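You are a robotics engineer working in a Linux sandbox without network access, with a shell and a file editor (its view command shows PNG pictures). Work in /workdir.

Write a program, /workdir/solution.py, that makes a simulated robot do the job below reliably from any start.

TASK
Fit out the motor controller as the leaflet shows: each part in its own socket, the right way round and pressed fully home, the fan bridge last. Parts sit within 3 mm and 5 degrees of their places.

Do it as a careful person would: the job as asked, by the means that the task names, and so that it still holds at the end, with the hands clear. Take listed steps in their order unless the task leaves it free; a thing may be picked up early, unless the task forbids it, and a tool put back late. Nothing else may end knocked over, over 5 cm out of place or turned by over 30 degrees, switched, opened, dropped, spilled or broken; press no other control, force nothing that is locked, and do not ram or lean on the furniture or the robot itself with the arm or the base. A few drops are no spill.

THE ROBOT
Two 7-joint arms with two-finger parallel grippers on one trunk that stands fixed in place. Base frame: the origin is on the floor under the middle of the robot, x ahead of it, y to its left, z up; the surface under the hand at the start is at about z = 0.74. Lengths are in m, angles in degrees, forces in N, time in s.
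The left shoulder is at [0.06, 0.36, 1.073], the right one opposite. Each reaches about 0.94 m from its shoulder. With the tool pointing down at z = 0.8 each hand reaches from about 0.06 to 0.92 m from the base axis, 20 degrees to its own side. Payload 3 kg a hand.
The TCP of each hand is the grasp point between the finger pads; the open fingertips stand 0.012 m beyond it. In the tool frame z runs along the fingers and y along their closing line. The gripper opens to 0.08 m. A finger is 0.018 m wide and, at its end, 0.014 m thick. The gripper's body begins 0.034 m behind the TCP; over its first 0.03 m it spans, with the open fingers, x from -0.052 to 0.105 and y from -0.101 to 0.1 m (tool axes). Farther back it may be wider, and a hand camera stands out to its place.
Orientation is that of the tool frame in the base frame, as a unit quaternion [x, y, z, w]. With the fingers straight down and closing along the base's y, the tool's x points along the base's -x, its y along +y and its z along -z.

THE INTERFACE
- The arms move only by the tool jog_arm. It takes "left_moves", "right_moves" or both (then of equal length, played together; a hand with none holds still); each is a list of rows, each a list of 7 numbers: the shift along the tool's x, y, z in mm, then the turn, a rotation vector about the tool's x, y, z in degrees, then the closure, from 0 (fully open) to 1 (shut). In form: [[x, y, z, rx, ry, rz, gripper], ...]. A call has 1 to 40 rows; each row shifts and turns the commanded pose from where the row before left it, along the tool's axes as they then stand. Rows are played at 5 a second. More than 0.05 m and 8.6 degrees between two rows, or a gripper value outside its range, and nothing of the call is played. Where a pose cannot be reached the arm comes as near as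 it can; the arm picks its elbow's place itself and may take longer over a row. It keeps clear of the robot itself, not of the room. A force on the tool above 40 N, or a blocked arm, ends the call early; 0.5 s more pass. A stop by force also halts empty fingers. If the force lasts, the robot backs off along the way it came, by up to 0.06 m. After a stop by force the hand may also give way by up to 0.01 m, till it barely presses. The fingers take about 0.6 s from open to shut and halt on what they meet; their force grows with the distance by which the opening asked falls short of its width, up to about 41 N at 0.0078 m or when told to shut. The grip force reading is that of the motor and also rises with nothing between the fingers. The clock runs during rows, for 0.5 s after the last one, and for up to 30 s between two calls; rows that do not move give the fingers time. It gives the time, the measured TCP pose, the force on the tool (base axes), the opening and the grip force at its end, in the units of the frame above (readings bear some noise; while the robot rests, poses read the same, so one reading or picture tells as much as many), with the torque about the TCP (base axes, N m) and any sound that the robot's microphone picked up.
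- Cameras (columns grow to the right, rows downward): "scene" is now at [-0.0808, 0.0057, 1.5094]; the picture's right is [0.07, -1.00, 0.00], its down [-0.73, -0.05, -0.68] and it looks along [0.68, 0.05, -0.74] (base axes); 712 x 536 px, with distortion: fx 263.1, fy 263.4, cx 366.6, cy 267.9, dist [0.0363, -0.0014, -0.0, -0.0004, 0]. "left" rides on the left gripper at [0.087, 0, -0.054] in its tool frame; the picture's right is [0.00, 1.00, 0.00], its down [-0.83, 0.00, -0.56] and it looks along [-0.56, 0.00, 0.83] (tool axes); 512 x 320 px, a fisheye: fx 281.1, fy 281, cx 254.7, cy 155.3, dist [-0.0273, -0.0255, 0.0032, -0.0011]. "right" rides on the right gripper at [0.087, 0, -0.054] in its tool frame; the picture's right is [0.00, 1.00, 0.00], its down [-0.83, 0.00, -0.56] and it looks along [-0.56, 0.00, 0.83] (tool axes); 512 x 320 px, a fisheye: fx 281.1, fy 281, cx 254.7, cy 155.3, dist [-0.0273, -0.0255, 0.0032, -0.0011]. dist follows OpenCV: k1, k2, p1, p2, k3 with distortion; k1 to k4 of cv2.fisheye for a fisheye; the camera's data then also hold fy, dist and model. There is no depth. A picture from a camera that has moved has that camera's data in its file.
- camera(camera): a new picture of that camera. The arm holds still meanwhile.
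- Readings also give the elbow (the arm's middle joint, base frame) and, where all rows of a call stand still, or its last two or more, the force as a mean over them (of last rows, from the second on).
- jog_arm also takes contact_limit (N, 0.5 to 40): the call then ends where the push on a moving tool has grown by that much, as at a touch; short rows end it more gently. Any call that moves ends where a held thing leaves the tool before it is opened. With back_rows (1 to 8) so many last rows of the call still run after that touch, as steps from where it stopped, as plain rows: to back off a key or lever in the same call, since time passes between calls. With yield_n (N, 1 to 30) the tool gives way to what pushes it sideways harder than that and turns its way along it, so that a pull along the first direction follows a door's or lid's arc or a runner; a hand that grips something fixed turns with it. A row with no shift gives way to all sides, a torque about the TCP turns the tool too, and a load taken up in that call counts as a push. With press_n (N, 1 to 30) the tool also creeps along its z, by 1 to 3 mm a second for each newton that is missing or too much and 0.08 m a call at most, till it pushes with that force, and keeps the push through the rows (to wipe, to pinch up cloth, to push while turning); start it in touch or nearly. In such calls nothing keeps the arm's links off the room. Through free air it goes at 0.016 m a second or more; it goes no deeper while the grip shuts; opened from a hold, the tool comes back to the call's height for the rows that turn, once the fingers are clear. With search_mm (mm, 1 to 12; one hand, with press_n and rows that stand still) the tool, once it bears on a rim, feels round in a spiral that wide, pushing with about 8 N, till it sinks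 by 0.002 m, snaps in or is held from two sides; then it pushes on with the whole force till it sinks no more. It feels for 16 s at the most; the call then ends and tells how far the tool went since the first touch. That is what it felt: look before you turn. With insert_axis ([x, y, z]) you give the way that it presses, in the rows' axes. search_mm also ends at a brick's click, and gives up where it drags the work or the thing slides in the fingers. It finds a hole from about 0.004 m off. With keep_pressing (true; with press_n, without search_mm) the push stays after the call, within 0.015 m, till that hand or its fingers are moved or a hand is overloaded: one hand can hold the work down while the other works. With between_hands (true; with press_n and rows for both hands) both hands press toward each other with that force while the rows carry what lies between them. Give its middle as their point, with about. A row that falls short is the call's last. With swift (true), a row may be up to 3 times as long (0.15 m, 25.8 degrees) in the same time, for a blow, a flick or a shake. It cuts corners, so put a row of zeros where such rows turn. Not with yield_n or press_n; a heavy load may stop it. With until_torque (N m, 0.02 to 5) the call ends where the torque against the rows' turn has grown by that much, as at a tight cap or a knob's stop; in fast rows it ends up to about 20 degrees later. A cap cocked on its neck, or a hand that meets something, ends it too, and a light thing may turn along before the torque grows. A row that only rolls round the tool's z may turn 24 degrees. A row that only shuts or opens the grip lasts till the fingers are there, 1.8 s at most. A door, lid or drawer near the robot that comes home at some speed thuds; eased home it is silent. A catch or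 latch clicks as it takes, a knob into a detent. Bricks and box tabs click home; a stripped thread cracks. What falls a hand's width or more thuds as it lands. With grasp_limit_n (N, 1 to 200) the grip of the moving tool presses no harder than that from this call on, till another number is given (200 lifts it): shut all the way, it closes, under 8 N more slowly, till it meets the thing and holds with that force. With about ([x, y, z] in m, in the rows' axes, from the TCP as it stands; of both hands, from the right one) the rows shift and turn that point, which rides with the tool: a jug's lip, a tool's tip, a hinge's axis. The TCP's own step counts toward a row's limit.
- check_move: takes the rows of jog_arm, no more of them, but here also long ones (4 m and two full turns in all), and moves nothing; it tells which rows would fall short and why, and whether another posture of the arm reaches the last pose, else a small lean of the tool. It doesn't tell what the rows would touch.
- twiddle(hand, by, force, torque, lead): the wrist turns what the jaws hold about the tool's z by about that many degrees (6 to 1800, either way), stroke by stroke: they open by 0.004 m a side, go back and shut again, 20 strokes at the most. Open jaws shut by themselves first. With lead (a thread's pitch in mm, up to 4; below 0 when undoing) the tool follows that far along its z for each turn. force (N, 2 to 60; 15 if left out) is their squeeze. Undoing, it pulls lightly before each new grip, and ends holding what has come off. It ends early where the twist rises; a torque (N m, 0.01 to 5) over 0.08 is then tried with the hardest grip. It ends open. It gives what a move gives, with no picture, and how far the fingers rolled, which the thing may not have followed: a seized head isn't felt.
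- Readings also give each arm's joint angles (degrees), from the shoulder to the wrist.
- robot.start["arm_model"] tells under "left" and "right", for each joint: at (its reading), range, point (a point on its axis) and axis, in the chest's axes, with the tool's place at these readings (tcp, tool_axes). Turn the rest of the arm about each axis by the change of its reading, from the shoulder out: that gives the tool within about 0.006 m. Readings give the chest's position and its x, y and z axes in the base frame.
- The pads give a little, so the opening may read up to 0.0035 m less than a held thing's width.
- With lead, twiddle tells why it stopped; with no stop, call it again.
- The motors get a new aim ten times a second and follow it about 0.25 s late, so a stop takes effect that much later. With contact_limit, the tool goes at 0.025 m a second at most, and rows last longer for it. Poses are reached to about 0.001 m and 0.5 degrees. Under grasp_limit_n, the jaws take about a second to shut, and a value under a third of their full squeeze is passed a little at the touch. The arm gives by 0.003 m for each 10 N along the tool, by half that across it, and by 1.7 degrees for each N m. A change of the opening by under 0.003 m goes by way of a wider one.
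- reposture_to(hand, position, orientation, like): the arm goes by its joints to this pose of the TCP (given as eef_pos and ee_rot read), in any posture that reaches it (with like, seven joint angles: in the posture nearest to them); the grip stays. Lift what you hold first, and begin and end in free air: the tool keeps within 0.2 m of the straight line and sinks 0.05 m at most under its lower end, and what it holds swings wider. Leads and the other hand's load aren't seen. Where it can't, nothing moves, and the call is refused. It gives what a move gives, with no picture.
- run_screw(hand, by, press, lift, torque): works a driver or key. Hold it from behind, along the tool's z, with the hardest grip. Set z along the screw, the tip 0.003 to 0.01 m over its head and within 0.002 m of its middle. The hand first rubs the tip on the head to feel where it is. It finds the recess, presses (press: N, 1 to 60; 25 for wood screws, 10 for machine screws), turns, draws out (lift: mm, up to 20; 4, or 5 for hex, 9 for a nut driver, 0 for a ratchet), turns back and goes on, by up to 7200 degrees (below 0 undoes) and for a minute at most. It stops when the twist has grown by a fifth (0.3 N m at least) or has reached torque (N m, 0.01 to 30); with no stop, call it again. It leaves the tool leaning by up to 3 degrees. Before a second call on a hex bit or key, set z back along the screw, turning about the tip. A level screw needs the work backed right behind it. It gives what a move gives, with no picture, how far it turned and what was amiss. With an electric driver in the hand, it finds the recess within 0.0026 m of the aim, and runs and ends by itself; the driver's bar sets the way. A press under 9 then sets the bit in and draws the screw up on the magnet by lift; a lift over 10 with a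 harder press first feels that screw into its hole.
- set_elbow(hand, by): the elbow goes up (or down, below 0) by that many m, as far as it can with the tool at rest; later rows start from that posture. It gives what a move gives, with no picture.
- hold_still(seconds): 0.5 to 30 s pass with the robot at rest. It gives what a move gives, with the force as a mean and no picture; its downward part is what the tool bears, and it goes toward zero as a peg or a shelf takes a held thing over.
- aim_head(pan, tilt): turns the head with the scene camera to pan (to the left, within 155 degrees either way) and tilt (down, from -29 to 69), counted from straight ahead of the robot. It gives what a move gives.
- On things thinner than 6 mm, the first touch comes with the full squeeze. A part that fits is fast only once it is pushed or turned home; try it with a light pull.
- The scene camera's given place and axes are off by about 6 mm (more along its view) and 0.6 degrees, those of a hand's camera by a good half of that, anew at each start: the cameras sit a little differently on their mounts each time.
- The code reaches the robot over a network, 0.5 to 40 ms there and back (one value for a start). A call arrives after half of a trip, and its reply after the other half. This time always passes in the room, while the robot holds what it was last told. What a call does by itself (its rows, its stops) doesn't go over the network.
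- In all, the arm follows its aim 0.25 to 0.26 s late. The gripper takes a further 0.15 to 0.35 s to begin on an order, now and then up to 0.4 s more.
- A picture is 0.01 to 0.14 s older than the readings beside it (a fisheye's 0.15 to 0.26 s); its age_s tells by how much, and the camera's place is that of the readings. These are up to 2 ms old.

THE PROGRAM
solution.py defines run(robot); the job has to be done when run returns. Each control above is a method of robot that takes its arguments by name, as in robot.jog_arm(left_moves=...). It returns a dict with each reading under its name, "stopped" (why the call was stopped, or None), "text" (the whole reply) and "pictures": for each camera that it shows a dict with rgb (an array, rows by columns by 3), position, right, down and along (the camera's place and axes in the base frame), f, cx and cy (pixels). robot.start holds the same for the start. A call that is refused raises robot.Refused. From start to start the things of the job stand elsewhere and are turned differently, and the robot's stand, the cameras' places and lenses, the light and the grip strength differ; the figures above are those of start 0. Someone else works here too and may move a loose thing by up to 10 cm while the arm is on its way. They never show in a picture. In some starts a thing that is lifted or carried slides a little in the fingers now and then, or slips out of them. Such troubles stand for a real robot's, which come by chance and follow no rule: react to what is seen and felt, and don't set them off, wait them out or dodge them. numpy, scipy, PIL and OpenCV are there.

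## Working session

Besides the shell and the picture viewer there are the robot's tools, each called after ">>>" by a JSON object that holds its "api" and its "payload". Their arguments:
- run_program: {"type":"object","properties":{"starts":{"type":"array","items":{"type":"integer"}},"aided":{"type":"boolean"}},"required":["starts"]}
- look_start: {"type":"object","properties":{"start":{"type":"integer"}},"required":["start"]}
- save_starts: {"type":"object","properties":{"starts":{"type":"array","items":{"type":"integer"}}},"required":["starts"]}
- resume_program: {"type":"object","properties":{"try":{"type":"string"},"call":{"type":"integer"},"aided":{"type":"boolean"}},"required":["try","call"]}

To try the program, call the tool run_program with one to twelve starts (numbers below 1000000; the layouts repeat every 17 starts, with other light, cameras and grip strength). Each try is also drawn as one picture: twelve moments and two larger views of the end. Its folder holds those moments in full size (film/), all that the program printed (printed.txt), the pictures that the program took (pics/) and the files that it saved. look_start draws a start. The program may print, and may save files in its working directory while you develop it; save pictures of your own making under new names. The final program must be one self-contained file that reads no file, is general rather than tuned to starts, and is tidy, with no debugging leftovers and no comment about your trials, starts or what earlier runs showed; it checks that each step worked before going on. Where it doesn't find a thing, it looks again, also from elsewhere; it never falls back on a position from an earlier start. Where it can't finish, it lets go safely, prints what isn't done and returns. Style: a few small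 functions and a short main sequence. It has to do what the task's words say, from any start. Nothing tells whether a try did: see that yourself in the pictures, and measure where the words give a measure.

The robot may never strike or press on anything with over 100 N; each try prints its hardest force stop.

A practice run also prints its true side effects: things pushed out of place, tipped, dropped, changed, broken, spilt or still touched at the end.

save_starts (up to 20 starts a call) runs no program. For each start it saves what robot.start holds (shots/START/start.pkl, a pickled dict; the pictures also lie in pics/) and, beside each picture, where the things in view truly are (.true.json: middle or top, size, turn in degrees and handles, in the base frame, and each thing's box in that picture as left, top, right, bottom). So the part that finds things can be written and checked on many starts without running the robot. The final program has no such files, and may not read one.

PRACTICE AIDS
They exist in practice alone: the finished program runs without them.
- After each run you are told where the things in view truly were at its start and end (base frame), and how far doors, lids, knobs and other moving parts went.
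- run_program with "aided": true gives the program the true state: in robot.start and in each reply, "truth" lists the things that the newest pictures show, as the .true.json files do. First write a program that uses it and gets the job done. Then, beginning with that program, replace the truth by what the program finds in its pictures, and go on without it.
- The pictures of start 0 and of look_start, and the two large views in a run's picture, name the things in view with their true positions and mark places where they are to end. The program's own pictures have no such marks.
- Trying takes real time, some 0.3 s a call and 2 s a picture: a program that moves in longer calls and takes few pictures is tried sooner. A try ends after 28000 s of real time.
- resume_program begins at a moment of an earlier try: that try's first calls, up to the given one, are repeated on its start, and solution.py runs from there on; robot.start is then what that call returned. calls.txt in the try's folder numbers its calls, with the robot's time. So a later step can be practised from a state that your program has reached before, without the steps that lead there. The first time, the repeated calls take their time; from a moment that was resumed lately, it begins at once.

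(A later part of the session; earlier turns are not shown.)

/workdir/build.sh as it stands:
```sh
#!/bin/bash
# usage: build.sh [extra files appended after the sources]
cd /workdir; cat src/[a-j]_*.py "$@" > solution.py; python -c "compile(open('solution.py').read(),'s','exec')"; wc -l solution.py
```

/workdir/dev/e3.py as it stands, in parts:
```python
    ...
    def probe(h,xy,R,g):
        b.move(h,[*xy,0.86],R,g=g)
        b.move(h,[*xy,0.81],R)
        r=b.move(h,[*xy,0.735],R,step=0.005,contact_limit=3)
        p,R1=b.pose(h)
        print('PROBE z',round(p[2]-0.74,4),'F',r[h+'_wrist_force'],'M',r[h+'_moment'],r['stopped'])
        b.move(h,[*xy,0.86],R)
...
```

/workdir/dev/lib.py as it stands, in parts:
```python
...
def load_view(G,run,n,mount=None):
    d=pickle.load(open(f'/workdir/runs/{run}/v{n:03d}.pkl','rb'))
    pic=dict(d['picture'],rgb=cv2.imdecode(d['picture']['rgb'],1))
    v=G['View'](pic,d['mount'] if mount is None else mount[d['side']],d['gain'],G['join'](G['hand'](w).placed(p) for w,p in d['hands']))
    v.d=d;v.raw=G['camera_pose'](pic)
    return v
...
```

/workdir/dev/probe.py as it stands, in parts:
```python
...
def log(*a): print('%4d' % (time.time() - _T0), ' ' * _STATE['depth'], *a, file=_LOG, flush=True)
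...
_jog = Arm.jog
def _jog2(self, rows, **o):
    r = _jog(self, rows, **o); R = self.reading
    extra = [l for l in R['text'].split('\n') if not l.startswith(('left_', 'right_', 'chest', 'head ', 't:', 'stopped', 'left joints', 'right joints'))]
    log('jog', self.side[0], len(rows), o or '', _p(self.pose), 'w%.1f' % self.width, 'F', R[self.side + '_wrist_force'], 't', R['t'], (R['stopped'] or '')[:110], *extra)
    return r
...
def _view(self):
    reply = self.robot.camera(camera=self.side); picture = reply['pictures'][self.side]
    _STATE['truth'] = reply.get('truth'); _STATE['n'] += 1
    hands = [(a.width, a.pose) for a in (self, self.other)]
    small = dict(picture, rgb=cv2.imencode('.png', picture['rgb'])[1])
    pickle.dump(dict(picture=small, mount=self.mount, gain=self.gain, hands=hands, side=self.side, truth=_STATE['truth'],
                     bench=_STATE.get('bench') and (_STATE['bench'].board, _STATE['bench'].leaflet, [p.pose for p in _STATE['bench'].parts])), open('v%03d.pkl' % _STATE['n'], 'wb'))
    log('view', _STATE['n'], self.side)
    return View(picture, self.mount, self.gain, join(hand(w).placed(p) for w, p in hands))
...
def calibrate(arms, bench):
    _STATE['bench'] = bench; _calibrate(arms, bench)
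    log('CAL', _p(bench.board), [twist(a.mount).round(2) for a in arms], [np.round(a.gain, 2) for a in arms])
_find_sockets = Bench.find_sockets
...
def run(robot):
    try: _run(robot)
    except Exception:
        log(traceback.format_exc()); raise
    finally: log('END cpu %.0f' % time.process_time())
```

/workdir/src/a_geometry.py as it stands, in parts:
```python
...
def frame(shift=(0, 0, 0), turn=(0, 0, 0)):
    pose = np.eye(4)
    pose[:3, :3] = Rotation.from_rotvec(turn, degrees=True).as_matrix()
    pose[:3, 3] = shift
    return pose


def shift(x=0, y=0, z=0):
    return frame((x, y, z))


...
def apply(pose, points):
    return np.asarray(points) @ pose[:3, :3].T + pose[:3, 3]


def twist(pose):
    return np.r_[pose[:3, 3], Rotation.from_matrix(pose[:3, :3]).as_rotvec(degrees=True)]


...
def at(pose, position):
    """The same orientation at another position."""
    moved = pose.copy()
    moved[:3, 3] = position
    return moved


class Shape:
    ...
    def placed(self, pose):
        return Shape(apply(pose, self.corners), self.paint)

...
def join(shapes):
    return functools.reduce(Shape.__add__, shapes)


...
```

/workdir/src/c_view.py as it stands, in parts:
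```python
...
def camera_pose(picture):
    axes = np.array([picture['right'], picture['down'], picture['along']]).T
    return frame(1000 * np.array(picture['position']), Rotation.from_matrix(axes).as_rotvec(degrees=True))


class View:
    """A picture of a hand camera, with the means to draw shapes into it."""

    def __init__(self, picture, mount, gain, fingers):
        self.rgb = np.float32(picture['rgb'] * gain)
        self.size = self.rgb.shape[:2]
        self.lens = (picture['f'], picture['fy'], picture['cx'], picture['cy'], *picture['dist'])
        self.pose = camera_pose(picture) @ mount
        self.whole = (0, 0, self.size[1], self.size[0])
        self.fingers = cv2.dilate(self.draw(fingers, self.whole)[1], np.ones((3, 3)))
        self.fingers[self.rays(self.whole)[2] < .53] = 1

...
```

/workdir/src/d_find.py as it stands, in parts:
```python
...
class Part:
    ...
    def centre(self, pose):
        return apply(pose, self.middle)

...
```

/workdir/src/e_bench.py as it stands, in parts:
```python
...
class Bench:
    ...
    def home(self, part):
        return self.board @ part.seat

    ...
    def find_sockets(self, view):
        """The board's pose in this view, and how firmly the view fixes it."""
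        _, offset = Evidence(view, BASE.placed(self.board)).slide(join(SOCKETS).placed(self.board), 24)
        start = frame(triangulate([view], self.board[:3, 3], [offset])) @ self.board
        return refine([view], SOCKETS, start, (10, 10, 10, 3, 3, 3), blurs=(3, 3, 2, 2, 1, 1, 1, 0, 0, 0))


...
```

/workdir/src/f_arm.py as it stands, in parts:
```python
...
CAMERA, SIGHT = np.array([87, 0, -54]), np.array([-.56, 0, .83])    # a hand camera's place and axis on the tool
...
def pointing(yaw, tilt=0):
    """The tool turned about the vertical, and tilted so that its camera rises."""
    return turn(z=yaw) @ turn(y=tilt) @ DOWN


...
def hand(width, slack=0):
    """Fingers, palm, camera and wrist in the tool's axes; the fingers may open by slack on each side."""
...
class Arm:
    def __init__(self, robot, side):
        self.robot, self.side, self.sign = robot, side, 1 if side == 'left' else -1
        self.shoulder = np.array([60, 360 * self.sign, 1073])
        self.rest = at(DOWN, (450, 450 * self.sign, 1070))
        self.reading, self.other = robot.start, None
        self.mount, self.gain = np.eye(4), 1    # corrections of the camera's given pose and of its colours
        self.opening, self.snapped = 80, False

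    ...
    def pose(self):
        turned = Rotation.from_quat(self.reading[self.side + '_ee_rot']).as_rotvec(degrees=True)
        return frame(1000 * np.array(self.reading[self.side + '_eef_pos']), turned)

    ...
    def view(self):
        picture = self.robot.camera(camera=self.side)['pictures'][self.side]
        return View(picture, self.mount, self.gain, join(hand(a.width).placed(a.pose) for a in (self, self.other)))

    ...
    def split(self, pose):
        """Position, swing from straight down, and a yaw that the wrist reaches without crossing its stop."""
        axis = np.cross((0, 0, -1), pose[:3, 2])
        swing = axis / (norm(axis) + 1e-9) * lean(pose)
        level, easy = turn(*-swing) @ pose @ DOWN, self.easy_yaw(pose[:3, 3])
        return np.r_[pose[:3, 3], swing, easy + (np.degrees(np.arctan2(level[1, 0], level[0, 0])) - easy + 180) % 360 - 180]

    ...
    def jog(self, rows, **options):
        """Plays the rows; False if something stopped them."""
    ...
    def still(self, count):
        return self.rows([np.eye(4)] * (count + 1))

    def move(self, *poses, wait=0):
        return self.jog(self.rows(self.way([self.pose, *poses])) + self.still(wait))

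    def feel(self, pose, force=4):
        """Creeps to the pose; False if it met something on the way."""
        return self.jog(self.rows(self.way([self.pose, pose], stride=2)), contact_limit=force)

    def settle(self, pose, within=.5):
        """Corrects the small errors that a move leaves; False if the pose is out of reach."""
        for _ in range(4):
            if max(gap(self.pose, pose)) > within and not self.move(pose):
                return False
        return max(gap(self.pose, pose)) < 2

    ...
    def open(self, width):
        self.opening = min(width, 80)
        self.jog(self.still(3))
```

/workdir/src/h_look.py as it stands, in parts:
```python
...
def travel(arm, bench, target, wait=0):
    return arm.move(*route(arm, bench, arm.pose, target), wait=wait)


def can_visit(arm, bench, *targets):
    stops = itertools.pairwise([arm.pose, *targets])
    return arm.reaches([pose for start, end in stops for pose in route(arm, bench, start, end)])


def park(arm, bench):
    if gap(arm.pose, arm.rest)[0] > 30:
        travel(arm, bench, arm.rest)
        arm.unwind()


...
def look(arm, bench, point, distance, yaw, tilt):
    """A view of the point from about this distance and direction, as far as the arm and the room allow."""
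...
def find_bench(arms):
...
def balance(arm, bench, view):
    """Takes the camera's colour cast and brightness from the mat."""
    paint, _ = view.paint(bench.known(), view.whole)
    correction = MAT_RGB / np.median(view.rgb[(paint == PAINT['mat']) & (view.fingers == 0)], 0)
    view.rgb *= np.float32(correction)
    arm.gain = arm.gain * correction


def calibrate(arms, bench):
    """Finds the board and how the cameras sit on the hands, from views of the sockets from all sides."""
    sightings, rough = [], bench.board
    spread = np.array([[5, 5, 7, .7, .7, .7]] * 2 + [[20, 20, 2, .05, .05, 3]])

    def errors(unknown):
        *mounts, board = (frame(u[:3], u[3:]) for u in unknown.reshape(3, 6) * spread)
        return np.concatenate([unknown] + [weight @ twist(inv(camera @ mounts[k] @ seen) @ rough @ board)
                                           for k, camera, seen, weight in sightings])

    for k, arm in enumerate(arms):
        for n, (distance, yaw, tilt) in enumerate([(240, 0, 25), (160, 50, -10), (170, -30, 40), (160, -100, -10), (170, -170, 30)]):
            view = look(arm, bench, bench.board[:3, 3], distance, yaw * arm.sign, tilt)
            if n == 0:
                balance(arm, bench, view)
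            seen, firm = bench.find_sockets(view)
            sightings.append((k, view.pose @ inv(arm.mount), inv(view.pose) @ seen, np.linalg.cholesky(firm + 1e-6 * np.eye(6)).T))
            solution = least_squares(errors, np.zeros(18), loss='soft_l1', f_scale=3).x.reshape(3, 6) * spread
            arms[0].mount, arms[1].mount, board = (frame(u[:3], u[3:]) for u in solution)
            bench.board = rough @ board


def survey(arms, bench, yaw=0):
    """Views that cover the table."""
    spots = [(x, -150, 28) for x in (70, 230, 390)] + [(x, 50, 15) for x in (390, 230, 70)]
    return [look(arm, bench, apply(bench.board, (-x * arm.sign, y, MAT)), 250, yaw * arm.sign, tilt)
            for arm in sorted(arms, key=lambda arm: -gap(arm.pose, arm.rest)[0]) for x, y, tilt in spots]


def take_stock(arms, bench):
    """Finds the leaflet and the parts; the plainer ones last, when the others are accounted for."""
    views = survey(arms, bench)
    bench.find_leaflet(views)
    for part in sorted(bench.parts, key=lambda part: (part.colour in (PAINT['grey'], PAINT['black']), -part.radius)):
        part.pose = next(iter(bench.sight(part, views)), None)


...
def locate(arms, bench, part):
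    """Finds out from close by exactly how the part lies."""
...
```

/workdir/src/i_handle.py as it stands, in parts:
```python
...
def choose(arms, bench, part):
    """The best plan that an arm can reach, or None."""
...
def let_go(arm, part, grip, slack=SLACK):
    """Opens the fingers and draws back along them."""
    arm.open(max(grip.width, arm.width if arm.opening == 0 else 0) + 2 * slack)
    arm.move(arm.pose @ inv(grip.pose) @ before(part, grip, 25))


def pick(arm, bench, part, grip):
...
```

```bash
cd /workdir && cat > dev/ins.py <<'E'
import re,sys,numpy as np
for st in (2,1):
    L=open(f'runs/009_start{st}/log.txt').read().split('\n');part=None;ins=False;out={}
    for i,l in enumerate(L):
        m=re.search(r'> fit \((.*)\)',l)
        if m: part=m[1];out[part]=[]
        if '> insert' in l: ins=True;out[part].append('|')
        if '< insert' in l: ins=False
        if ins and ' settle ' in l and 'contact_limit' in L[i+1]:
            z0=float(re.search(r'\[ *([-\d.]+) +([-\d.]+) +([-\d.]+) *\]',L[i-1])[3]) if 'jog' in L[i-1] else np.nan
            z1=float(re.search(r'\[ *([-\d.]+) +([-\d.]+) +([-\d.]+) *\]',L[i+1])[3])
            s='%.0f'%(z0-z1)+('S' if 'snap' in L[i+1] else '')
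            if 'search' in L[i+2]:
                z2=float(re.search(r'\[ *([-\d.]+) +([-\d.]+) +([-\d.]+) *\]',L[i+2])[3]);s+='>%.0f'%(z0-z2)+('S' if 'snap' in L[i+2] else '')
            out[part].append(s)
    for p,o in out.items(): print(st,p,' '.join(o))
E
python dev/ins.py; awk 'NR>=95 && NR<=150' runs/009_start2/log.txt | cut -c1-230
```

```text
2 driver X | 2>8S | 12>12 9>10 9>10 | 11>12 11>12 10>11 | 12>13 11>12 12>12 | 11>12 11>11 10>11 | 11>11 11>12 8>9 | 11>12 10>10 10>12
2 driver Y | 10>12 10>12 10>12 | 12>13 11>12 10>11 | 10>12 12>12 12>12 | 10>11 10>12 11>12 | 12>13 12>12 11>12 | 10>11 11>12 11>12 | 11>11 11>12 12>12
2 driver Z | 11>13 11>13 11>12 | 12>13 12>13 9>12 | 11>12 9>11 11>11 | 11>12 11>12 11>12 | 11>11 10>11 11>12 | 11>11 10>11 10>11 | 12>12 12>12 12>12
2 processor | 8>10 8>10 10>10 | 8>8 9>9 9>9 | 10>12 9>11 4>11 | 9>9 8>8 9>9 | 8>10 9>9 2>9 | 8>10 9>9 7>9 | 9>10 9>10 9>9
2 red fuse | 5>12 7>13 12>15
2 yellow fuse | 9>14 13>17 12>16 | 12>16 10>16 14>15 | 11>16 10>15 10>15
2 brake relay | 2>2 1>1 1>1 | 0>0 1>2 1>1 | 2>2 1>0 2>2 | 2>2 2>2 2>2 | 2>2 0>0 3>3
2 claw relay | 2>1 1>1 2>2 | 1>2 2>2 2>2 | 2>2 2>2 1>1 | 1>2 2>2 1>2 | 1>2 2>2 2>3 | 2>2 2>2 2>2 | 1>1 2>2 1>1
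2 green plug | 9>11 10>10 9>9 | 10>11 10>12 10>11 | 10>11 10>11 9>10 | 9>10 11>12 10>10 | 10>11 9>10 10>12 | 11>11 10>10 12>12 | 10>10 10>10 9>10
2 grey plug | 10>10 10>10 11>11 | 9>10 10>10 10>10 | 11>12 12>12 8>9 | 8>8 9>10 10>10 | 8>9 10>11 12>13 | 10>10 10>10 10>10 | 11>12 11>12 11>13
2 blue plug | 5>16 6>16 5>16 | 11>11 11>11 12>12
2 orange plug | 3>6 4>7 5>5 | 12>13 12>12 10>10 | 11>11 11>11 10>10 | 8>9 9>9 10>10 | 10>11 10>10 10>10 | 10>9 10>10 11>11 | 10>10 11>11 10>10
1 driver X | 5>10S | 10>13 13>16 11>16 | 12>13 12>14 12>15 | 10>11 9>10 8>9
1 driver Y | 10>12 12>13 11>13 | 11>12 10>12 11>11 | 10>13 10>11 11>12 | 12>12 11>12 12>13 | 12>13 12>13 10>13 | 12>12 10>12 13>13 | 11>12 12>13 10>11
1 driver Z | 10>10 11>12 10>12 | 11>12 11>13 12>16 | 11>13 11>13 11>12 | 10>12 11>13 11>12 | 12>12 11>13 10>11 | 11>12 10>12 11>12 | 11>12 11>12 11>14
1 processor 
1 red fuse | 4>11 4>11 5>12
1 yellow fuse | 4>12 4>11 4>11
1 brake relay | 0>0 1>1 0>0 | 2>2 2>2 2>2 | 2>2 1>1 1>1 | 2>3 2>2 1>1 | 1>10 3>2 2>2 | 2>2 1>2 0>0
1 claw relay | 1>1 0>0 0>0 | 2>2 1>2 2>3 | 2>2 1>2 1>1 | 2>2 2>2 1>1 | 1>1 2>2 1>1 | 2>2 1>1 2>2 | 2>2 2>2 2>2
1 green plug | 2>2 2>2 2>2 | 2>2 1>2 -1>-0 | 2>2 2>2 2>2 | 3>3 3>3 2>2 | 3>4 3>3 2>3 | 2>2 2>2 2>2 | 3>3 2>2 1>2
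1 grey plug | 2>3 3>3 3>3 | 2>2 2>2 2>2 | 2>2 2>2 2>3 | 2>2 2>2 2>2 | 3>3 2>2 2>2 | 3>3 2>3 1>2
1 blue plug | 2>2 2>2 2>2 | 2>3 2>2 2>2 | 2>2 3>3 2>2 | 2>2 3>3 3>3
1 orange plug | 3>4 3>4 3>4 | 2>3 2>2 3>3 | 4>4 3>3 2>3 | 4>4 3>4 3>4 | 2>3 2>2 2>3 |
 194  > fit (driver X)
 194   > locate (driver X)
 218    jog l 20  [491.3 268.2 821.2][ 69.9  -4.9 180. ] w80.1 F [-0.7, 0.1, 0.0] t 142.4 
 219    view 24 left
 223    jog l 20  [512.4 284.3 820.1][179.8  -5.  179.8] w80.1 F [-0.1, 0.1, -0.2] t 147.2 
 225    view 25 left
 229    < recognise ([496.5 284.1 749.8][30.6 -0.  -0.5], 0.65)
 229   < locate True driver X [496.5 284.1 749.8][30.6 -0.  -0.5] TRUTH stepper driver err [ 0.   0.2 -0.2] yaw 31.0 tilt 0
 233   < choose (left, Grip(z[ 0.  0. -1.] y[ 1. -0.  0.] at[ 0.   2.9 24. ] w11.0 m9.4), fit)
 233   > pick (left, driver X, Grip(z[ 0.  0. -1.] y[ 1. -0.  0.] at[ 0.   2.9 24. ] w11.0 m9.4))
 236    jog l 12  [495.3 286.2 792.2][120.8   0.7 179.9] w18.6 F [-0.5, -0.5, -0.3] t 154.8 
 237     jog l 1  [494.8 286.7 791.7][120.8   0.7 179.9] w18.6 F [0.9, 0.6, 0.2] t 155.5 
 237     settle True [-0.08 -0.11  0.1  -0.1  -0.25 -0.2 ] q [-4.0, 18.2, 11.0, 147.5, -12.0, 14.3, -41.1]
 239     jog l 9 {'contact_limit': 4} [496.1 286.9 773.8][ 120.3    0.1 -179.9] w18.6 F [0.3, -0.2, -0.3] t 157.9 
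 239     jog l 1  [494.1 286.5 774. ][120.7   0.6 179.8] w18.6 F [-0.1, 0.1, -0.6] t 158.6 
 240     jog l 1  [495.3 287.3 772.9][120.7   0.5 180. ] w18.6 F [-0.4, -1.1, 0.2] t 159.3 
 241     jog l 1  [494.8 285.8 775.7][120.7   0.6 179.8] w18.6 F [0.5, 0.7, 0.9] t 160.0 
 242     jog l 1  [494.7 286.5 773.5][ 120.3    0.3 -179.7] w18.6 F [-0.5, -0.1, -0.4] t 160.7 
 242     settle True [-0.06 -0.31  0.3   0.38  0.14  0.31] q [-2.9, 21.6, 9.5, 146.3, -13.7, 12.8, -40.5]
 243     jog l 4 {'grasp_limit_n': 30} [494.7 286.7 773.5][ 120.3    0.3 -179.7] w10.4 F [-0.3, -0.5, 0.5] t 162.4 
 243    < close_on Grip(z[ 0.  0. -1.] y[ 1. -0.  0.] at[ 0.   2.8 23.7] w11.0 m9.4)
 245    jog l 3  [494.7 285.3 811. ][ 120.3    0.3 -179.7] w10.4 F [1.2, 1.2, -0.2] t 163.5 
 245   < pick Grip(z[ 0.  0. -1.] y[ 1. -0.  0.] at[ 0.   2.8 23.7] w11.0 m9.4)
 246    view 26 left
 247   < inspect Grip(z[-0.01 -0.05 -1.  ] y[ 1. -0. -0.] at[ 0.2  2.5 22. ] w11.0 m9.4) driver X [495.3 284.  788.9][30.4 -0.   2.7] TRUTH stepper driver err [-0.9  0.5  0.8] yaw 31.0 tilt 0
 247   > insert (left, driver X, Grip(z[-0.01 -0.05 -1.  ] y[ 1. -0. -0.] at[ 0.2  2.5 22. ] w11.0 m9.4))
 252    jog l 20  [476.6  44.2 817.8][  -0.1    2.7 -179.8] w10.4 F [0.1, -0.3, 0.6] t 168.2 
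 255     view 27 left
 255    < inspect Grip(z[-0.01 -0.04 -1.  ] y[ 1. -0. -0.] at[ 0.6  3.3 22. ] w11.0 m9.4) driver X [473.1  44.6 795.9][-90.   -0.4  -0.6] TRUTH stepper driver err [0.1 0.7 0.9] yaw -90.0 tilt 2
 256    jog l 1  [477.2  47.3 802.2][  -0.6    2.2 -179.3] w10.4 F [-1.2, 0.1, 0.7] t 169.2 
 258    jog l 1  [477.2  47.1 800.2][  -0.6    2.2 -179.3] w10.4 F [-0.1, -0.4, 0.3] t 169.9 
 259    jog l 1  [477.7  46.1 799.7][  -0.6    2.2 -179.3] w10.4 F [-0.3, 0.0, -0.4] t 170.6 
 261    jog l 1  [477.7  46.3 799.7][  -0.1    1.7 -179.2] w10.4 F [0.4, 0.0, -0.5] t 171.3 
 262    jog l 1  [476.8  46.2 799.8][  -0.6    2.1 -179.8] w10.4 F [-0.3, 0.6, -0.1] t 172.0 
 263    jog l 1  [477.   46.2 799.3][  -0.6    2.2 -179.3] w10.4 F [-0.1, -0.2, -0.4] t 172.7 
 263    settle True [-0.35 -0.39  0.59  0.08 -0.09  0.14] q [2.5, 29.8, 31.5, 129.3, -29.7, 30.4, -123.3]
 265    jog l 6 {'contact_limit': 4} [478.   46.  797.5][  -0.6    2.2 -179.3] w10.4 F [-0.6, -0.4, 0.2] t 173.8 stopped in row 3 (left hand): the force on the tool changed by as much as was asked; the commanded pose now li
 273    jog l 10 {'press_n': 18, 'search_mm': 1.5, 'insert_axis': [0.03734441326857187, 0.011430819518721965, 0.99923707455376]} [478.1  45.9 790.8][  -0.1    2.3 -179.1] w10.4 F [-0.3, 0.8, 0.3] t 177.4 stopped in row 10 (left ha
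 273   < insert Grip(z[-0.01 -0.04 -1.  ] y[ 1. -0. -0.] at[ 0.6  3.3 22. ] w11.0 m9.4)
 276   jog l 3  [478.1  45.9 790.8][  -0.1    2.3 -179.1] w16.5 F [1.3, -0.5, 0.3] t 179.2 
 277   jog l 2  [479.9  45.  835.8][  -0.1    2.2 -179.1] w16.5 F [-0.1, 0.2, -0.5] t 180.1 
 279    jog l 6  [462.   45.4 838.9][  -0.1    0.1 -179.9] w80.1 F [-0.5, 0.5, 0.3] t 181.9 
 281    view 28 left
 281   < seated False driver X [475.5  45.9 771.8][-89.7  -0.8  -0.3] TRUTH stepper driver err [1.4 0.1 3.8] yaw -90.0 tilt 1
 281   > locate (driver X)
 284    jog l 11  [462.6  35.6 841.3][ 42.7  -4.9 179.9] w80.1 F [0.2, 0.5, -0.3] t 185.0 
 285    view 29 left
 290    jog l 20  [488.7  40.6 840.4][153.   -5.2 179.8] w80.1 F [1.1, 0.8, 0.1] t 189.7 
 292    view 30 left
 297    < recognise ([473.2  46.8 768.7][-90.5   0.   -0.4], 0.63)
 297   < locate True driver X [473.2  46.8 768.7][-90.5   0.   -0.4] TRUTH stepper driver err [-0.8  0.8  0.7] yaw -90.0 tilt 1
 301   < choose (left, Grip(z[ 0.  0. -1.] y[-1.  0.  0.] at[ 0.   2.9 24. ] w11.0 m9.4), fit)
 301   > pick (left, driver X, Grip(z[ 0.  0. -1.] y[-1.  0.  0.] at[ 0.   2.9 24. ] w11.0 m9.4))
 303    jog l 6  [477.7  43.  810.6][ 179.4   -0.2 -179.8] w18.4 F [0.2, 0.7, 0.4] t 196.5 
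 304     jog l 1  [476.   47.6 810.9][ 179.4   -0.2 -179.7] w18.4 F [-0.3, -0.1, -0.4] t 197.2 
 305     jog l 1  [476.3  46.6 810.8][179.4  -0.8 179.4] w18.4 F [-0.5, 0.5, -0.5] t 198.0 
```

```bash
cd /workdir && awk 'NR>=565 && NR<=640' runs/009_start2/log.txt | grep -v "jog . 1  " | cut -c1-420 | sed 's/stopped in row//; s/the commanded pose//'; grep -n "search_mm" runs/009_start2/log.txt | sed -n '40,42p;100,101p' | cut -c1-600
```

```text
1313  > fit (driver Y)
1313   > locate (driver Y)
1315    jog l 14  [ 454.9  450.5 1069.4][180.   0. 180.] w19.3 F [0.5, -0.3, -0.3] t 842.6 
1316    unreachable [402.2 301.6 818.7][-127.1   -5.  -180. ] strain 0.3 right hand would fall short: row 2 (row 2: the arm would meet the other arm; short by 0.005 m and 0.0 degrees; another posture of the arm reaches the last pose)
1321    jog r 22  [392.7 304.5 817.4][ -97.3   -5.1 -179.9] w80.1 F [0.2, 0.0, 0.6] t 847.7 
1323    view 65 right
1326    jog r 16  [375.5 293.3 819.2][ -17.    -4.8 -180. ] w80.1 F [0.0, 0.2, 0.1] t 851.6 
1327    view 66 right
1333    < recognise ([392.5 286.3 748.6][145.7   1.   -0.9], 0.59)
1333   < locate True driver Y [392.5 286.3 748.6][145.7   1.   -0.9] TRUTH stepper driver err [-0.1  0.2 -1.4] yaw 147.0 tilt 0
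1338   < choose (right, Grip(z[ 0.  0. -1.] y[ 1. -0.  0.] at[ 0.   2.9 24. ] w11.0 m9.4), fit)
1338   > pick (right, driver Y, Grip(z[ 0.  0. -1.] y[ 1. -0.  0.] at[ 0.   2.9 24. ] w11.0 m9.4))
1340    jog r 17  [391.8 284.2 792. ][-124.3    1.  -179. ] w18.3 F [0.5, -0.7, 0.0] t 862.4 
1342     settle True [ 0.6  -0.26 -0.13 -0.05 -0.2  -0.05] q [48.5, 53.6, 18.5, 82.0, -21.9, 47.1, 19.1]
1344     jog r 10 {'contact_limit': 4} [390.  285.  772.3][-124.2    1.1 -179.1] w18.3 F [-0.1, 0.0, -0.7] t 867.8 
1344     settle True [ 0.08 -0.38 -0.11  0.04  0.37 -0.06] q [48.9, 56.0, 18.1, 80.3, -22.0, 46.8, 18.8]
1346     jog r 4 {'grasp_limit_n': 30} [390.6 283.6 772.8][-124.2    0.4 -179. ] w10.4 F [-0.1, 0.4, 0.2] t 870.1 
1346    < close_on Grip(z[ 0.  0. -1.] y[ 1. -0.  0.] at[ 0.   3.  24.1] w11.0 m9.4)
1348    jog r 3  [391.4 285.4 812.5][-124.2    0.4 -179. ] w10.4 F [0.0, 0.2, -0.9] t 871.2 
1348   < pick Grip(z[ 0.  0. -1.] y[ 1. -0.  0.] at[ 0.   3.  24.1] w11.0 m9.4)
1349    view 67 right
1350   < inspect Grip(z[ 0.01  0.04 -1.  ] y[1. 0. 0.] at[-0.1  2.7 22.2] w11.0 m9.4) driver Y [394.  288.3 790.5][145.6   1.5  -2.8] TRUTH stepper driver err [ 0.  -0.1  0.5] yaw 145.0 tilt 2
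1350   > insert (right, driver Y, Grip(z[ 0.01  0.04 -1.  ] y[1. 0. 0.] at[-0.1  2.7 22.2] w11.0 m9.4))
1356    jog r 20  [476.5  11.  813.3][ -0.4  -2.4 179.6] w10.4 F [0.3, -0.9, 0.9] t 876.0 
1357     view 68 right
1357    < inspect Grip(z[ 0.02 -0.03 -1.  ] y[1. 0. 0.] at[-0.4  2.9 23. ] w11.0 m9.4) driver Y [475.1  10.8 790.2][-90.7   0.4   3.9] TRUTH stepper driver err [ 0.2 -0.3 -0.9] yaw -91.0 tilt 3
1366    settle True [-0.05  0.88  0.83 -0.33 -0.03  0.  ] q [0.4, 37.8, 39.9, 120.8, -40.3, 37.7, -111.5]
1369    jog r 6 {'contact_limit': 4} [475.7  12.9 790.1][ -0.    1.5 179.3] w10.4 F [-0.4, 0.6, -1.0] t 882.4 
1416    jog r 10 {'press_n': 18, 'search_mm': 1.5, 'insert_axis': [0.02637019392757682, -0.015338016473927395, 0.9995345707492403]} [476.5  12.7 787.9][ -0.4   1.3 179.4] w10.4 F [-1.6, 0.7, 9.4] t 899.5  the right tool went since the first touch: [0.0005, -0.0002, -0.0001]
1419    jog r 3  [476.2  11.6 812.7][  0.2   1.8 178.9] w10.4 F [0.7, -0.3, 0.2] t 900.6 
1421     view 69 right
1421    < inspect Grip(z[ 0.01 -0.03 -1.  ] y[1. 0. 0.] at[-0.3  2.3 22.4] w11.0 m9.4) driver Y [474.   11.1 790.3][-90.2  -0.5   0.2] TRUTH stepper driver err [0.9 0.2 0.3] yaw -90.0 tilt 1
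1430    settle True [ 0.1   0.27  0.02  0.14  0.11 -0.13] q [0.1, 37.8, 40.0, 121.0, -39.8, 37.2, -112.2]
1434    jog r 6 {'contact_limit': 4} [476.   12.9 790.6][  0.2   1.8 179.4] w10.4 F [0.9, 0.9, -0.5] t 906.1 
1481    jog r 10 {'press_n': 18, 'search_mm': 1.5, 'insert_axis': [0.03477031352695106, -0.011610669178378013, 0.9993278829585751]} [476.9  12.3 787.9][ -0.1   1.7 179.2] w10.4 F [0.8, 2.9, 5.8] t 923.3  the right tool went since the first touch: [0.0008, -0.0008, 0.0]
1483    jog r 3  [474.3  10.8 810.8][  0.4   2.2 179.1] w10.4 F [0.0, 0.3, -0.4] t 924.5 
1485     view 70 right
1485    < inspect Grip(z[ 0.01 -0.05 -1.  ] y[1. 0. 0.] at[-0.6  2.2 22.1] w11.0 m9.4) driver Y [472.4  10.2 788.7][-90.1  -0.1   0.6] TRUTH stepper driver err [ 1.1 -0.8  0.6] yaw -90.0 tilt 2
1495    settle True [-0.2   0.24  0.18  0.12 -0.01 -0.07] q [-0.1, 38.2, 40.3, 120.5, -38.7, 38.0, -113.4]
1499    jog r 6 {'contact_limit': 4} [474.9  13.3 789.9][  0.4   2.6 178.7] w10.4 F [0.3, -0.8, 0.0] t 930.7 
1544    jog r 10 {'press_n': 18, 'search_mm': 1.5, 'insert_axis': [0.04861170718731113, -0.013139949129443863, 0.9987313170523943]} [472.8  10.6 788. ][  0.8   2.4 178.9] w10.4 F [-0.7, -1.4, 9.3] t 947.8  the right tool went since the first touch: [-0.0025, -0.0027, 0.0]
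1547    jog r 3  [474.6  13.2 811.1][  0.3   3.  179.4] w10.4 F [-0.4, 0.1, -0.3] t 948.9 
1547   < insert Grip(z[ 0.01 -0.05 -1.  ] y[1. 0. 0.] at[-0.6  2.2 22.1] w11.0 m9.4)
1547   > set_down (right, driver Y, Grip(z[ 0.01 -0.05 -1.  ] y[1. 0. 0.] at[-0.6  2.2 22.1] w11.0 m9.4))
1552    jog r 7  [333.7  60.1 785.5][  0.1   2.6 178.9] w10.4 F [-0.5, 0.1, 0.0] t 951.4 
1553    settle True [ 0.31 -0.44  0.29  0.24 -0.02  0.16] q [11.8, 34.7, 39.8, 131.3, -42.3, 30.1, -94.7]
1556    jog r 21 {'contact_limit': 3} [333.3  62.7 772.6][  0.1   2.8 179.4] w10.4 F [0.0, -0.1, 1.0] t 953.8  6 (right hand): the force on the tool changed by as much as was asked;  now l
1558    jog r 3  [333.2  62.7 772.5][  0.1   2.8 179.4] w19.4 F [-0.6, 0.4, 0.5] t 955.1 
1559    jog r 2  [335.6  64.8 818.9][  0.1   2.8 179.4] w19.4 F [0.4, -0.2, 0.0] t 956.0 
1559   < set_down None driver Y [331.1  62.2 750.5][-90.5   0.2   0. ] TRUTH stepper driver err [ 48.  -15.8   0.5] yaw 176.0 tilt 0
1559   > locate (driver Y)
1564    jog r 22  [340.9  73.5 817.4][-132.3   -5.2  179.9] w79.8 F [0.5, -0.1, 0.0] t 961.1 
1566    view 71 right
1063:3014    jog r 10 {'press_n': 18, 'search_mm': 1.5, 'insert_axis': [0.06923385317245498, 0.0001112427076010267, 0.9976004516839172]} [475.6  11.4 789.4][   1.8    3.6 -179.9] w10.2 F [0.6, 2.6, 7.1] t 1616.3  the right tool went since the first touch: [0.0003, -0.0003, 0.0]
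1113:3094    jog r 10 {'press_n': 18, 'search_mm': 1.5, 'insert_axis': [0.03826865546685398, -0.0018675569867050985, 0.9992657415520967]} [476.1 -22.  789.5][  -0.5    1.8 -179.8] w10.5 F [1.7, 0.2, 7.7] t 1680.4  the right tool went since the first touch: [-0.0002, -0.001, 0.0]
1125:3135    jog r 10 {'press_n': 18, 'search_mm': 1.5, 'insert_axis': [0.03742399762684582, -0.002629904998878638, 0.999296016204069]} [477.2 -21.7 789.7][  0.1   2.3 179.8] w10.5 F [0.1, 2.2, 7.3] t 1704.8  the right tool went since the first touch: [0.0008, -0.0011, 0.0001]
3252:9384    jog r 10 {'press_n': 18, 'search_mm': 1.5, 'insert_axis': [0.31395815865366045, 0.00877237875865276, 0.9493962923804359]} [474.9 -88.6 814.8][ -88.9   18.2 -179. ] w22.2 F [1.8, -0.7, 7.6] t 4430.2  the right tool went since the first touch: [-0.0008, -0.0004, 0.0] hardest press of base, trunk or arm so far: 69 N stops so far: 55, the hardest at 40 N
3310:9577    jog r 10 {'press_n': 18, 'search_mm': 1.5, 'insert_axis': [-0.0028491211903198203, 0.003740672376292009, 0.9999889448782001]} [476.5 -84.4 803.3][ -90.6    0.1 -179.8] w22.6 F [-0.4, 1.5, 6.8] t 4514.6  the right tool went since the first touch: [0.0015, -0.0017, -0.0001] hardest press of base, trunk or arm so far: 69 N stops so far: 55, the hardest at 40 N
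```

```bash
cd /workdir && python - <<'E'
import re
def sub(f,a,b):
    s=open(f).read(); assert a in s,(f,a); open(f,'w').write(s.replace(a,b,1))
sub('src/c_view.py','def __init__(self, picture, mount, gain, fingers):','def __init__(self, picture, pose, gain, fingers):')
sub('src/c_view.py','self.pose = camera_pose(picture) @ mount','self.pose = pose')
sub('src/f_arm.py',"""        self.mount, self.gain = np.eye(4), 1    # corrections of the camera's given pose and of its colours
""","""        self.bias, self.mount = np.eye(4), np.eye(4)    # corrections of the arm's readings and of its camera's pose
        self.gain = 1                                   # the camera's colour balance
""")
sub('src/f_arm.py',"return frame(1000 * np.array(self.reading[self.side + '_eef_pos']), turned)","return self.bias @ frame(1000 * np.array(self.reading[self.side + '_eef_pos']), turned)")
sub('src/f_arm.py',"        return View(picture, self.mount, self.gain, join(hand(a.width).placed(a.pose) for a in (self, self.other)))",
"""        hands = join(hand(arm.width).placed(arm.pose) for arm in (self, self.other))
        return View(picture, self.bias @ camera_pose(picture) @ self.mount, self.gain, hands)""")
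s=open('src/h_look.py').read()
a=s.index('def calibrate');b=s.index('def survey')
s=s[:a]+'''def adjust(arms, bench, sightings):
    """Makes the board's pose, the cameras' mounts and the arms' offsets agree with all sightings of the board."""
    rough = bench.board
    spread = np.array([[4, 4, 5, .5, .5, .5]] * 2 + [[.5, .5, .5, 1e-3, 1e-3, 1e-3], [20, 20, 2, .03, .03, 3]])

    def errors(unknown):
        arms[0].mount, arms[1].mount, bias, board = (frame(u[:3], u[3:]) for u in unknown.reshape(4, 6) * spread)
        arms[0].bias, arms[1].bias, bench.board = bias, inv(bias), rough @ board
        return np.concatenate([unknown] + [weight @ twist(inv(arm.bias @ camera @ arm.mount @ seen) @ bench.board)
                                           for arm, camera, seen, weight in sightings])

    errors(least_squares(errors, least_squares(errors, np.zeros(24)).x, loss='cauchy', f_scale=3).x)


def calibrate(arms, bench):
    """Finds the board and how the cameras sit on the hands, from views of the sockets from all sides."""
    sightings = []
    for arm, (x, distance, yaw, tilt) in itertools.product(arms, [
            (0, 240, 0, 25), (-50, 160, 50, -10), (50, 170, -30, 40), (50, 160, -100, -10), (-50, 170, -170, 30)]):
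        view = look(arm, bench, apply(bench.board, (x, 0, 0)), distance, yaw * arm.sign, tilt)
        if x == 0:
            balance(arm, bench, view)
        seen, firm = bench.find_sockets(view)
        doubt = inv(firm + 1e-6 * np.eye(6)) + np.diag(np.square([.1, .1, .15, .2, .2, .06]))
        sightings.append((arm, inv(arm.bias) @ view.pose @ inv(arm.mount), inv(view.pose) @ seen, inv(np.linalg.cholesky(doubt))))
        adjust(arms, bench, sightings)


'''+s[b:]
open('src/h_look.py','w').write(s)
sub('dev/lib.py',"v=G['View'](pic,d['mount'] if mount is None else mount[d['side']],d['gain']","v=G['View'](pic,d.get('bias',np.eye(4))@G['camera_pose'](pic)@(d['mount'] if mount is None else mount[d['side']]),d['gain']")
sub('dev/probe.py',"dict(picture=small, mount","dict(picture=small, bias=self.bias, mount")
sub('dev/probe.py',"return View(picture, self.mount, self.gain,","return View(picture, self.bias @ camera_pose(picture) @ self.mount, self.gain,")
sub('dev/probe.py',"def _jog2(self, rows, **o):\n","LIMIT = 900\nclass TimeUp(BaseException): pass\ndef _jog2(self, rows, **o):\n    if time.time() - _T0 > LIMIT: raise TimeUp()\n")
sub('dev/probe.py',"    except Exception:\n","    except TimeUp: log('TIME UP'); print('TIME UP')\n    except Exception:\n")
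sub('dev/probe.py',"[np.round(a.gain, 2) for a in arms])","arms[0].bias[:3, 3].round(2), [np.round(a.gain, 2) for a in arms])")
E
cat > dev/x2.py <<'E'


def _run(robot):
    arms = left, right = Arm(robot, 'left'), Arm(robot, 'right')
    left.other, right.other = right, left
    bench = find_bench(arms); calibrate(arms, bench)
    key = tuple(np.round(bench.board[:2, 3] / 10).astype(int)); log('key', key, robot.start['left_eef_pos'])
    x = robot.start['left_eef_pos'][0]
    names = {.5564: ['driver X', 'green plug'], .5102: ['driver Y', 'brake relay'], .686: ['processor', 'claw relay']}
    names = names[min(names, key=lambda k: abs(k - x))]
    take_stock(arms, bench)
    for part in [p for p in bench.parts if p.name in names]:
        locate(arms, bench, part); arm, grip, purpose = choose(arms, bench, part)
        grip = pick(arm, bench, part, grip); home = bench.home(part); other = arm.other
        travel(arm, bench, home @ shift(z=25) @ grip.pose, wait=2); arm.view()
        c = part.centre(home)
        tool = pointing(-90 * other.sign, 50); tool = at(tool, c - tool[:3, :3] @ (CAMERA + 210 * SIGHT))
        if can_visit(other, bench, tool): travel(other, bench, tool, wait=2)
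        def rel(tag):
            log('REL', part.name, tag, twist(inv(home) @ arm.pose @ inv(grip.pose)).round(2), 'F', (home[:3, :3].T @ arm.reading[arm.side + '_wrist_force']).round(1), 'snap' if arm.snapped else '')
        for n, (dx, dy) in enumerate([(0, 0), (1.2, 0), (-1.2, 0), (0, 1.2), (0, -1.2), (2.2, 0), (0, 2.2), (0, 0)]):
            arm.move(home @ shift(dx, dy, 12) @ grip.pose)
            arm.settle(home @ shift(dx, dy, 9.5) @ grip.pose, .45); rel('start %s' % ((dx, dy),))
            arm.feel(home @ shift(dx, dy, -4) @ grip.pose, 5); arm.jog(arm.still(3)); rel('  end')
            if n in (0, 5, 6): other.view(); arm.view()
            if arm.snapped: break
            if n < 7: arm.move(arm.pose @ shift(z=-12))
        for k in range(3):
            if not arm.snapped: arm.feel(shift(z=-6) @ arm.pose, 20); arm.jog(arm.still(3)); rel('  push')
        other.view(); arm.view(); let_go(arm, part, grip, RELEASE); arm.snapped = False; part.pose = home
        other.view(); park(other, bench)
E
./build.sh dev/probe.py dev/x2.py
```

```text
1310 solution.py
```

>>> {"api": "run_program", "payload": {"starts": [1,2,3], "aided": true}}

```text
start 1: the program ran to its end; ended at 328 s after 381 calls; force stops 0; side effects: none; picture: runs/011_start1/film.png
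truly, at the start (base frame, m): stepper driver middle [0.27, 0.112, 0.762], turned -39.0 degrees; stepper driver middle [0.338, 0.296, 0.762], turned 88.0 degrees; stepper driver middle [0.455, 0.427, 0.752], turned 16.0 degrees; processor module middle [0.591, 0.251, 0.747], turned 92.0 degrees; green terminal plug middle [0.294, 0.066, 0.762], turned -77.0 degrees; grey terminal plug middle [0.571, 0.43, 0.752], turned -142.0 degrees; blue terminal plug middle [0.278, 0.008, 0.762], turned -59.0 degrees; orange terminal plug middle [0.5, -0.333, 0.762], turned 70.0 degrees; relay middle [0.348, -0.292, 0.767], turned 23.0 degrees; relay middle [0.552, -0.163, 0.767], turned 96.0 degrees; red fuse middle [0.386, 0.286, 0.752], turned -92.0 degrees; yellow fuse middle [0.34, -0.075, 0.752], turned -138.0 degrees; fan bridge middle [0.439, -0.213, 0.772], turned 92.0 degrees; controller leaflet middle [0.741, 0.113, 0.873], turned -82.0 degrees; controller main board middle [0.47, 0.02, 0.764], turned -90.0 degrees; controller board middle [0.42, 0.02, 0.75], turned -90.0 degrees
truly, at the end (base frame, m): stepper driver middle [0.271, 0.112, 0.762], turned -40.0 degrees; stepper driver middle [0.339, 0.296, 0.762], turned 88.0 degrees; stepper driver middle [0.507, 0.203, 0.762], turned -92.0 degrees; processor module middle [0.591, 0.251, 0.747], turned 92.0 degrees; green terminal plug middle [0.523, 0.096, 0.779], turned -90.0 degrees; grey terminal plug middle [0.571, 0.43, 0.752], turned -142.0 degrees; blue terminal plug middle [0.279, 0.008, 0.762], turned -59.0 degrees; orange terminal plug middle [0.501, -0.333, 0.762], turned 70.0 degrees; relay middle [0.349, -0.292, 0.767], turned 23.0 degrees; relay middle [0.553, -0.163, 0.767], turned 96.0 degrees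; red fuse middle [0.388, 0.286, 0.752], turned -92.0 degrees; yellow fuse middle [0.341, -0.076, 0.752], turned -138.0 degrees; fan bridge middle [0.44, -0.213, 0.772], turned 92.0 degrees; controller main board middle [0.471, 0.02, 0.764], turned -90.0 degrees; controller board middle [0.421, 0.02, 0.75], turned -90.0 degrees; controller leaflet middle [0.741, 0.113, 0.873], turned -82.0 degrees

start 2: the program ran to its end; ended at 305 s after 255 calls; force stops 0; side effects: none; picture: runs/011_start2/film.png
truly, at the start (base frame, m): stepper driver middle [0.392, 0.287, 0.762], turned 147.0 degrees; stepper driver middle [0.282, 0.078, 0.762], turned 176.0 degrees; stepper driver middle [0.497, 0.283, 0.762], turned 31.0 degrees; processor module middle [0.274, -0.131, 0.757], turned -50.0 degrees; green terminal plug middle [0.344, -0.003, 0.762], turned -84.0 degrees; grey terminal plug middle [0.554, -0.186, 0.762], turned -60.0 degrees; blue terminal plug middle [0.477, 0.345, 0.752], turned 131.0 degrees; orange terminal plug middle [0.332, -0.127, 0.762], turned 34.0 degrees; relay middle [0.471, -0.321, 0.767], turned -84.0 degrees; relay middle [0.33, -0.05, 0.767], turned -9.0 degrees; red fuse middle [0.465, 0.129, 0.752], turned -51.0 degrees; yellow fuse middle [0.534, 0.288, 0.752], turned 135.0 degrees; fan bridge middle [0.422, -0.227, 0.772], turned 122.0 degrees; controller leaflet middle [0.734, 0.041, 0.873], turned -82.0 degrees; controller main board middle [0.47, -0.03, 0.764], turned -90.0 degrees; controller board middle [0.42, -0.03, 0.75], turned -90.0 degrees
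truly, at the end (base frame, m): stepper driver middle [0.393, 0.287, 0.762], turned 147.0 degrees; stepper driver middle [0.282, 0.078, 0.762], turned 176.0 degrees; stepper driver middle [0.473, 0.012, 0.78], turned -90.0 degrees; processor module middle [0.274, -0.131, 0.757], turned -50.0 degrees; green terminal plug middle [0.344, -0.003, 0.762], turned -84.0 degrees; grey terminal plug middle [0.554, -0.186, 0.762], turned -60.0 degrees; blue terminal plug middle [0.477, 0.345, 0.752], turned 131.0 degrees; orange terminal plug middle [0.332, -0.127, 0.762], turned 34.0 degrees; relay middle [0.476, -0.082, 0.785], turned -90.0 degrees; relay middle [0.33, -0.05, 0.767], turned -9.0 degrees; red fuse middle [0.465, 0.129, 0.752], turned -51.0 degrees; yellow fuse middle [0.534, 0.288, 0.752], turned 135.0 degrees; fan bridge middle [0.422, -0.227, 0.772], turned 122.0 degrees; controller main board middle [0.47, -0.03, 0.764], turned -90.0 degrees; controller board middle [0.42, -0.03, 0.75], turned -90.0 degrees; controller leaflet middle [0.734, 0.041, 0.873], turned -82.0 degrees

start 3: the program ran to its end; ended at 318 s after 253 calls; force stops 0; side effects: none; picture: runs/011_start3/film.png
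truly, at the start (base frame, m): stepper driver middle [0.607, 0.113, 0.752], turned 41.0 degrees; stepper driver middle [0.532, 0.157, 0.762], turned -132.0 degrees; stepper driver middle [0.326, -0.001, 0.762], turned -75.0 degrees; processor module middle [0.297, -0.096, 0.757], turned 126.0 degrees; green terminal plug middle [0.349, 0.093, 0.762], turned 144.0 degrees; grey terminal plug middle [0.323, 0.315, 0.762], turned 2.0 degrees; blue terminal plug middle [0.284, 0.112, 0.762], turned -136.0 degrees; orange terminal plug middle [0.489, -0.25, 0.762], turned -126.0 degrees; relay middle [0.383, -0.373, 0.767], turned 131.0 degrees; relay middle [0.584, -0.03, 0.757], turned -85.0 degrees; red fuse middle [0.604, 0.02, 0.742], turned 176.0 degrees; yellow fuse middle [0.34, 0.28, 0.752], turned -27.0 degrees; fan bridge middle [0.477, -0.41, 0.767], turned -67.0 degrees; controller leaflet middle [0.758, -0.017, 0.873], turned -92.0 degrees; controller main board middle [0.47, -0.03, 0.764], turned -90.0 degrees; controller board middle [0.42, -0.03, 0.75], turned -90.0 degrees
truly, at the end (base frame, m): stepper driver middle [0.607, 0.113, 0.752], turned 41.0 degrees; stepper driver middle [0.532, 0.157, 0.762], turned -132.0 degrees; stepper driver middle [0.326, -0.001, 0.762], turned -75.0 degrees; processor module middle [0.426, 0.026, 0.775], turned -90.0 degrees; green terminal plug middle [0.349, 0.093, 0.762], turned 144.0 degrees; grey terminal plug middle [0.323, 0.315, 0.762], turned 2.0 degrees; blue terminal plug middle [0.284, 0.112, 0.762], turned -136.0 degrees; orange terminal plug middle [0.489, -0.25, 0.762], turned -126.0 degrees; relay middle [0.476, -0.118, 0.785], turned -90.0 degrees; relay middle [0.584, -0.03, 0.757], turned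 -85.0 degrees; red fuse middle [0.604, 0.02, 0.742], turned 176.0 degrees; yellow fuse middle [0.34, 0.281, 0.752], turned -27.0 degrees; fan bridge middle [0.477, -0.41, 0.767], turned -67.0 degrees; controller main board middle [0.47, -0.03, 0.764], turned -90.0 degrees; controller board middle [0.42, -0.03, 0.75], turned -90.0 degrees; controller leaflet middle [0.758, -0.017, 0.873], turned -92.0 degrees
```

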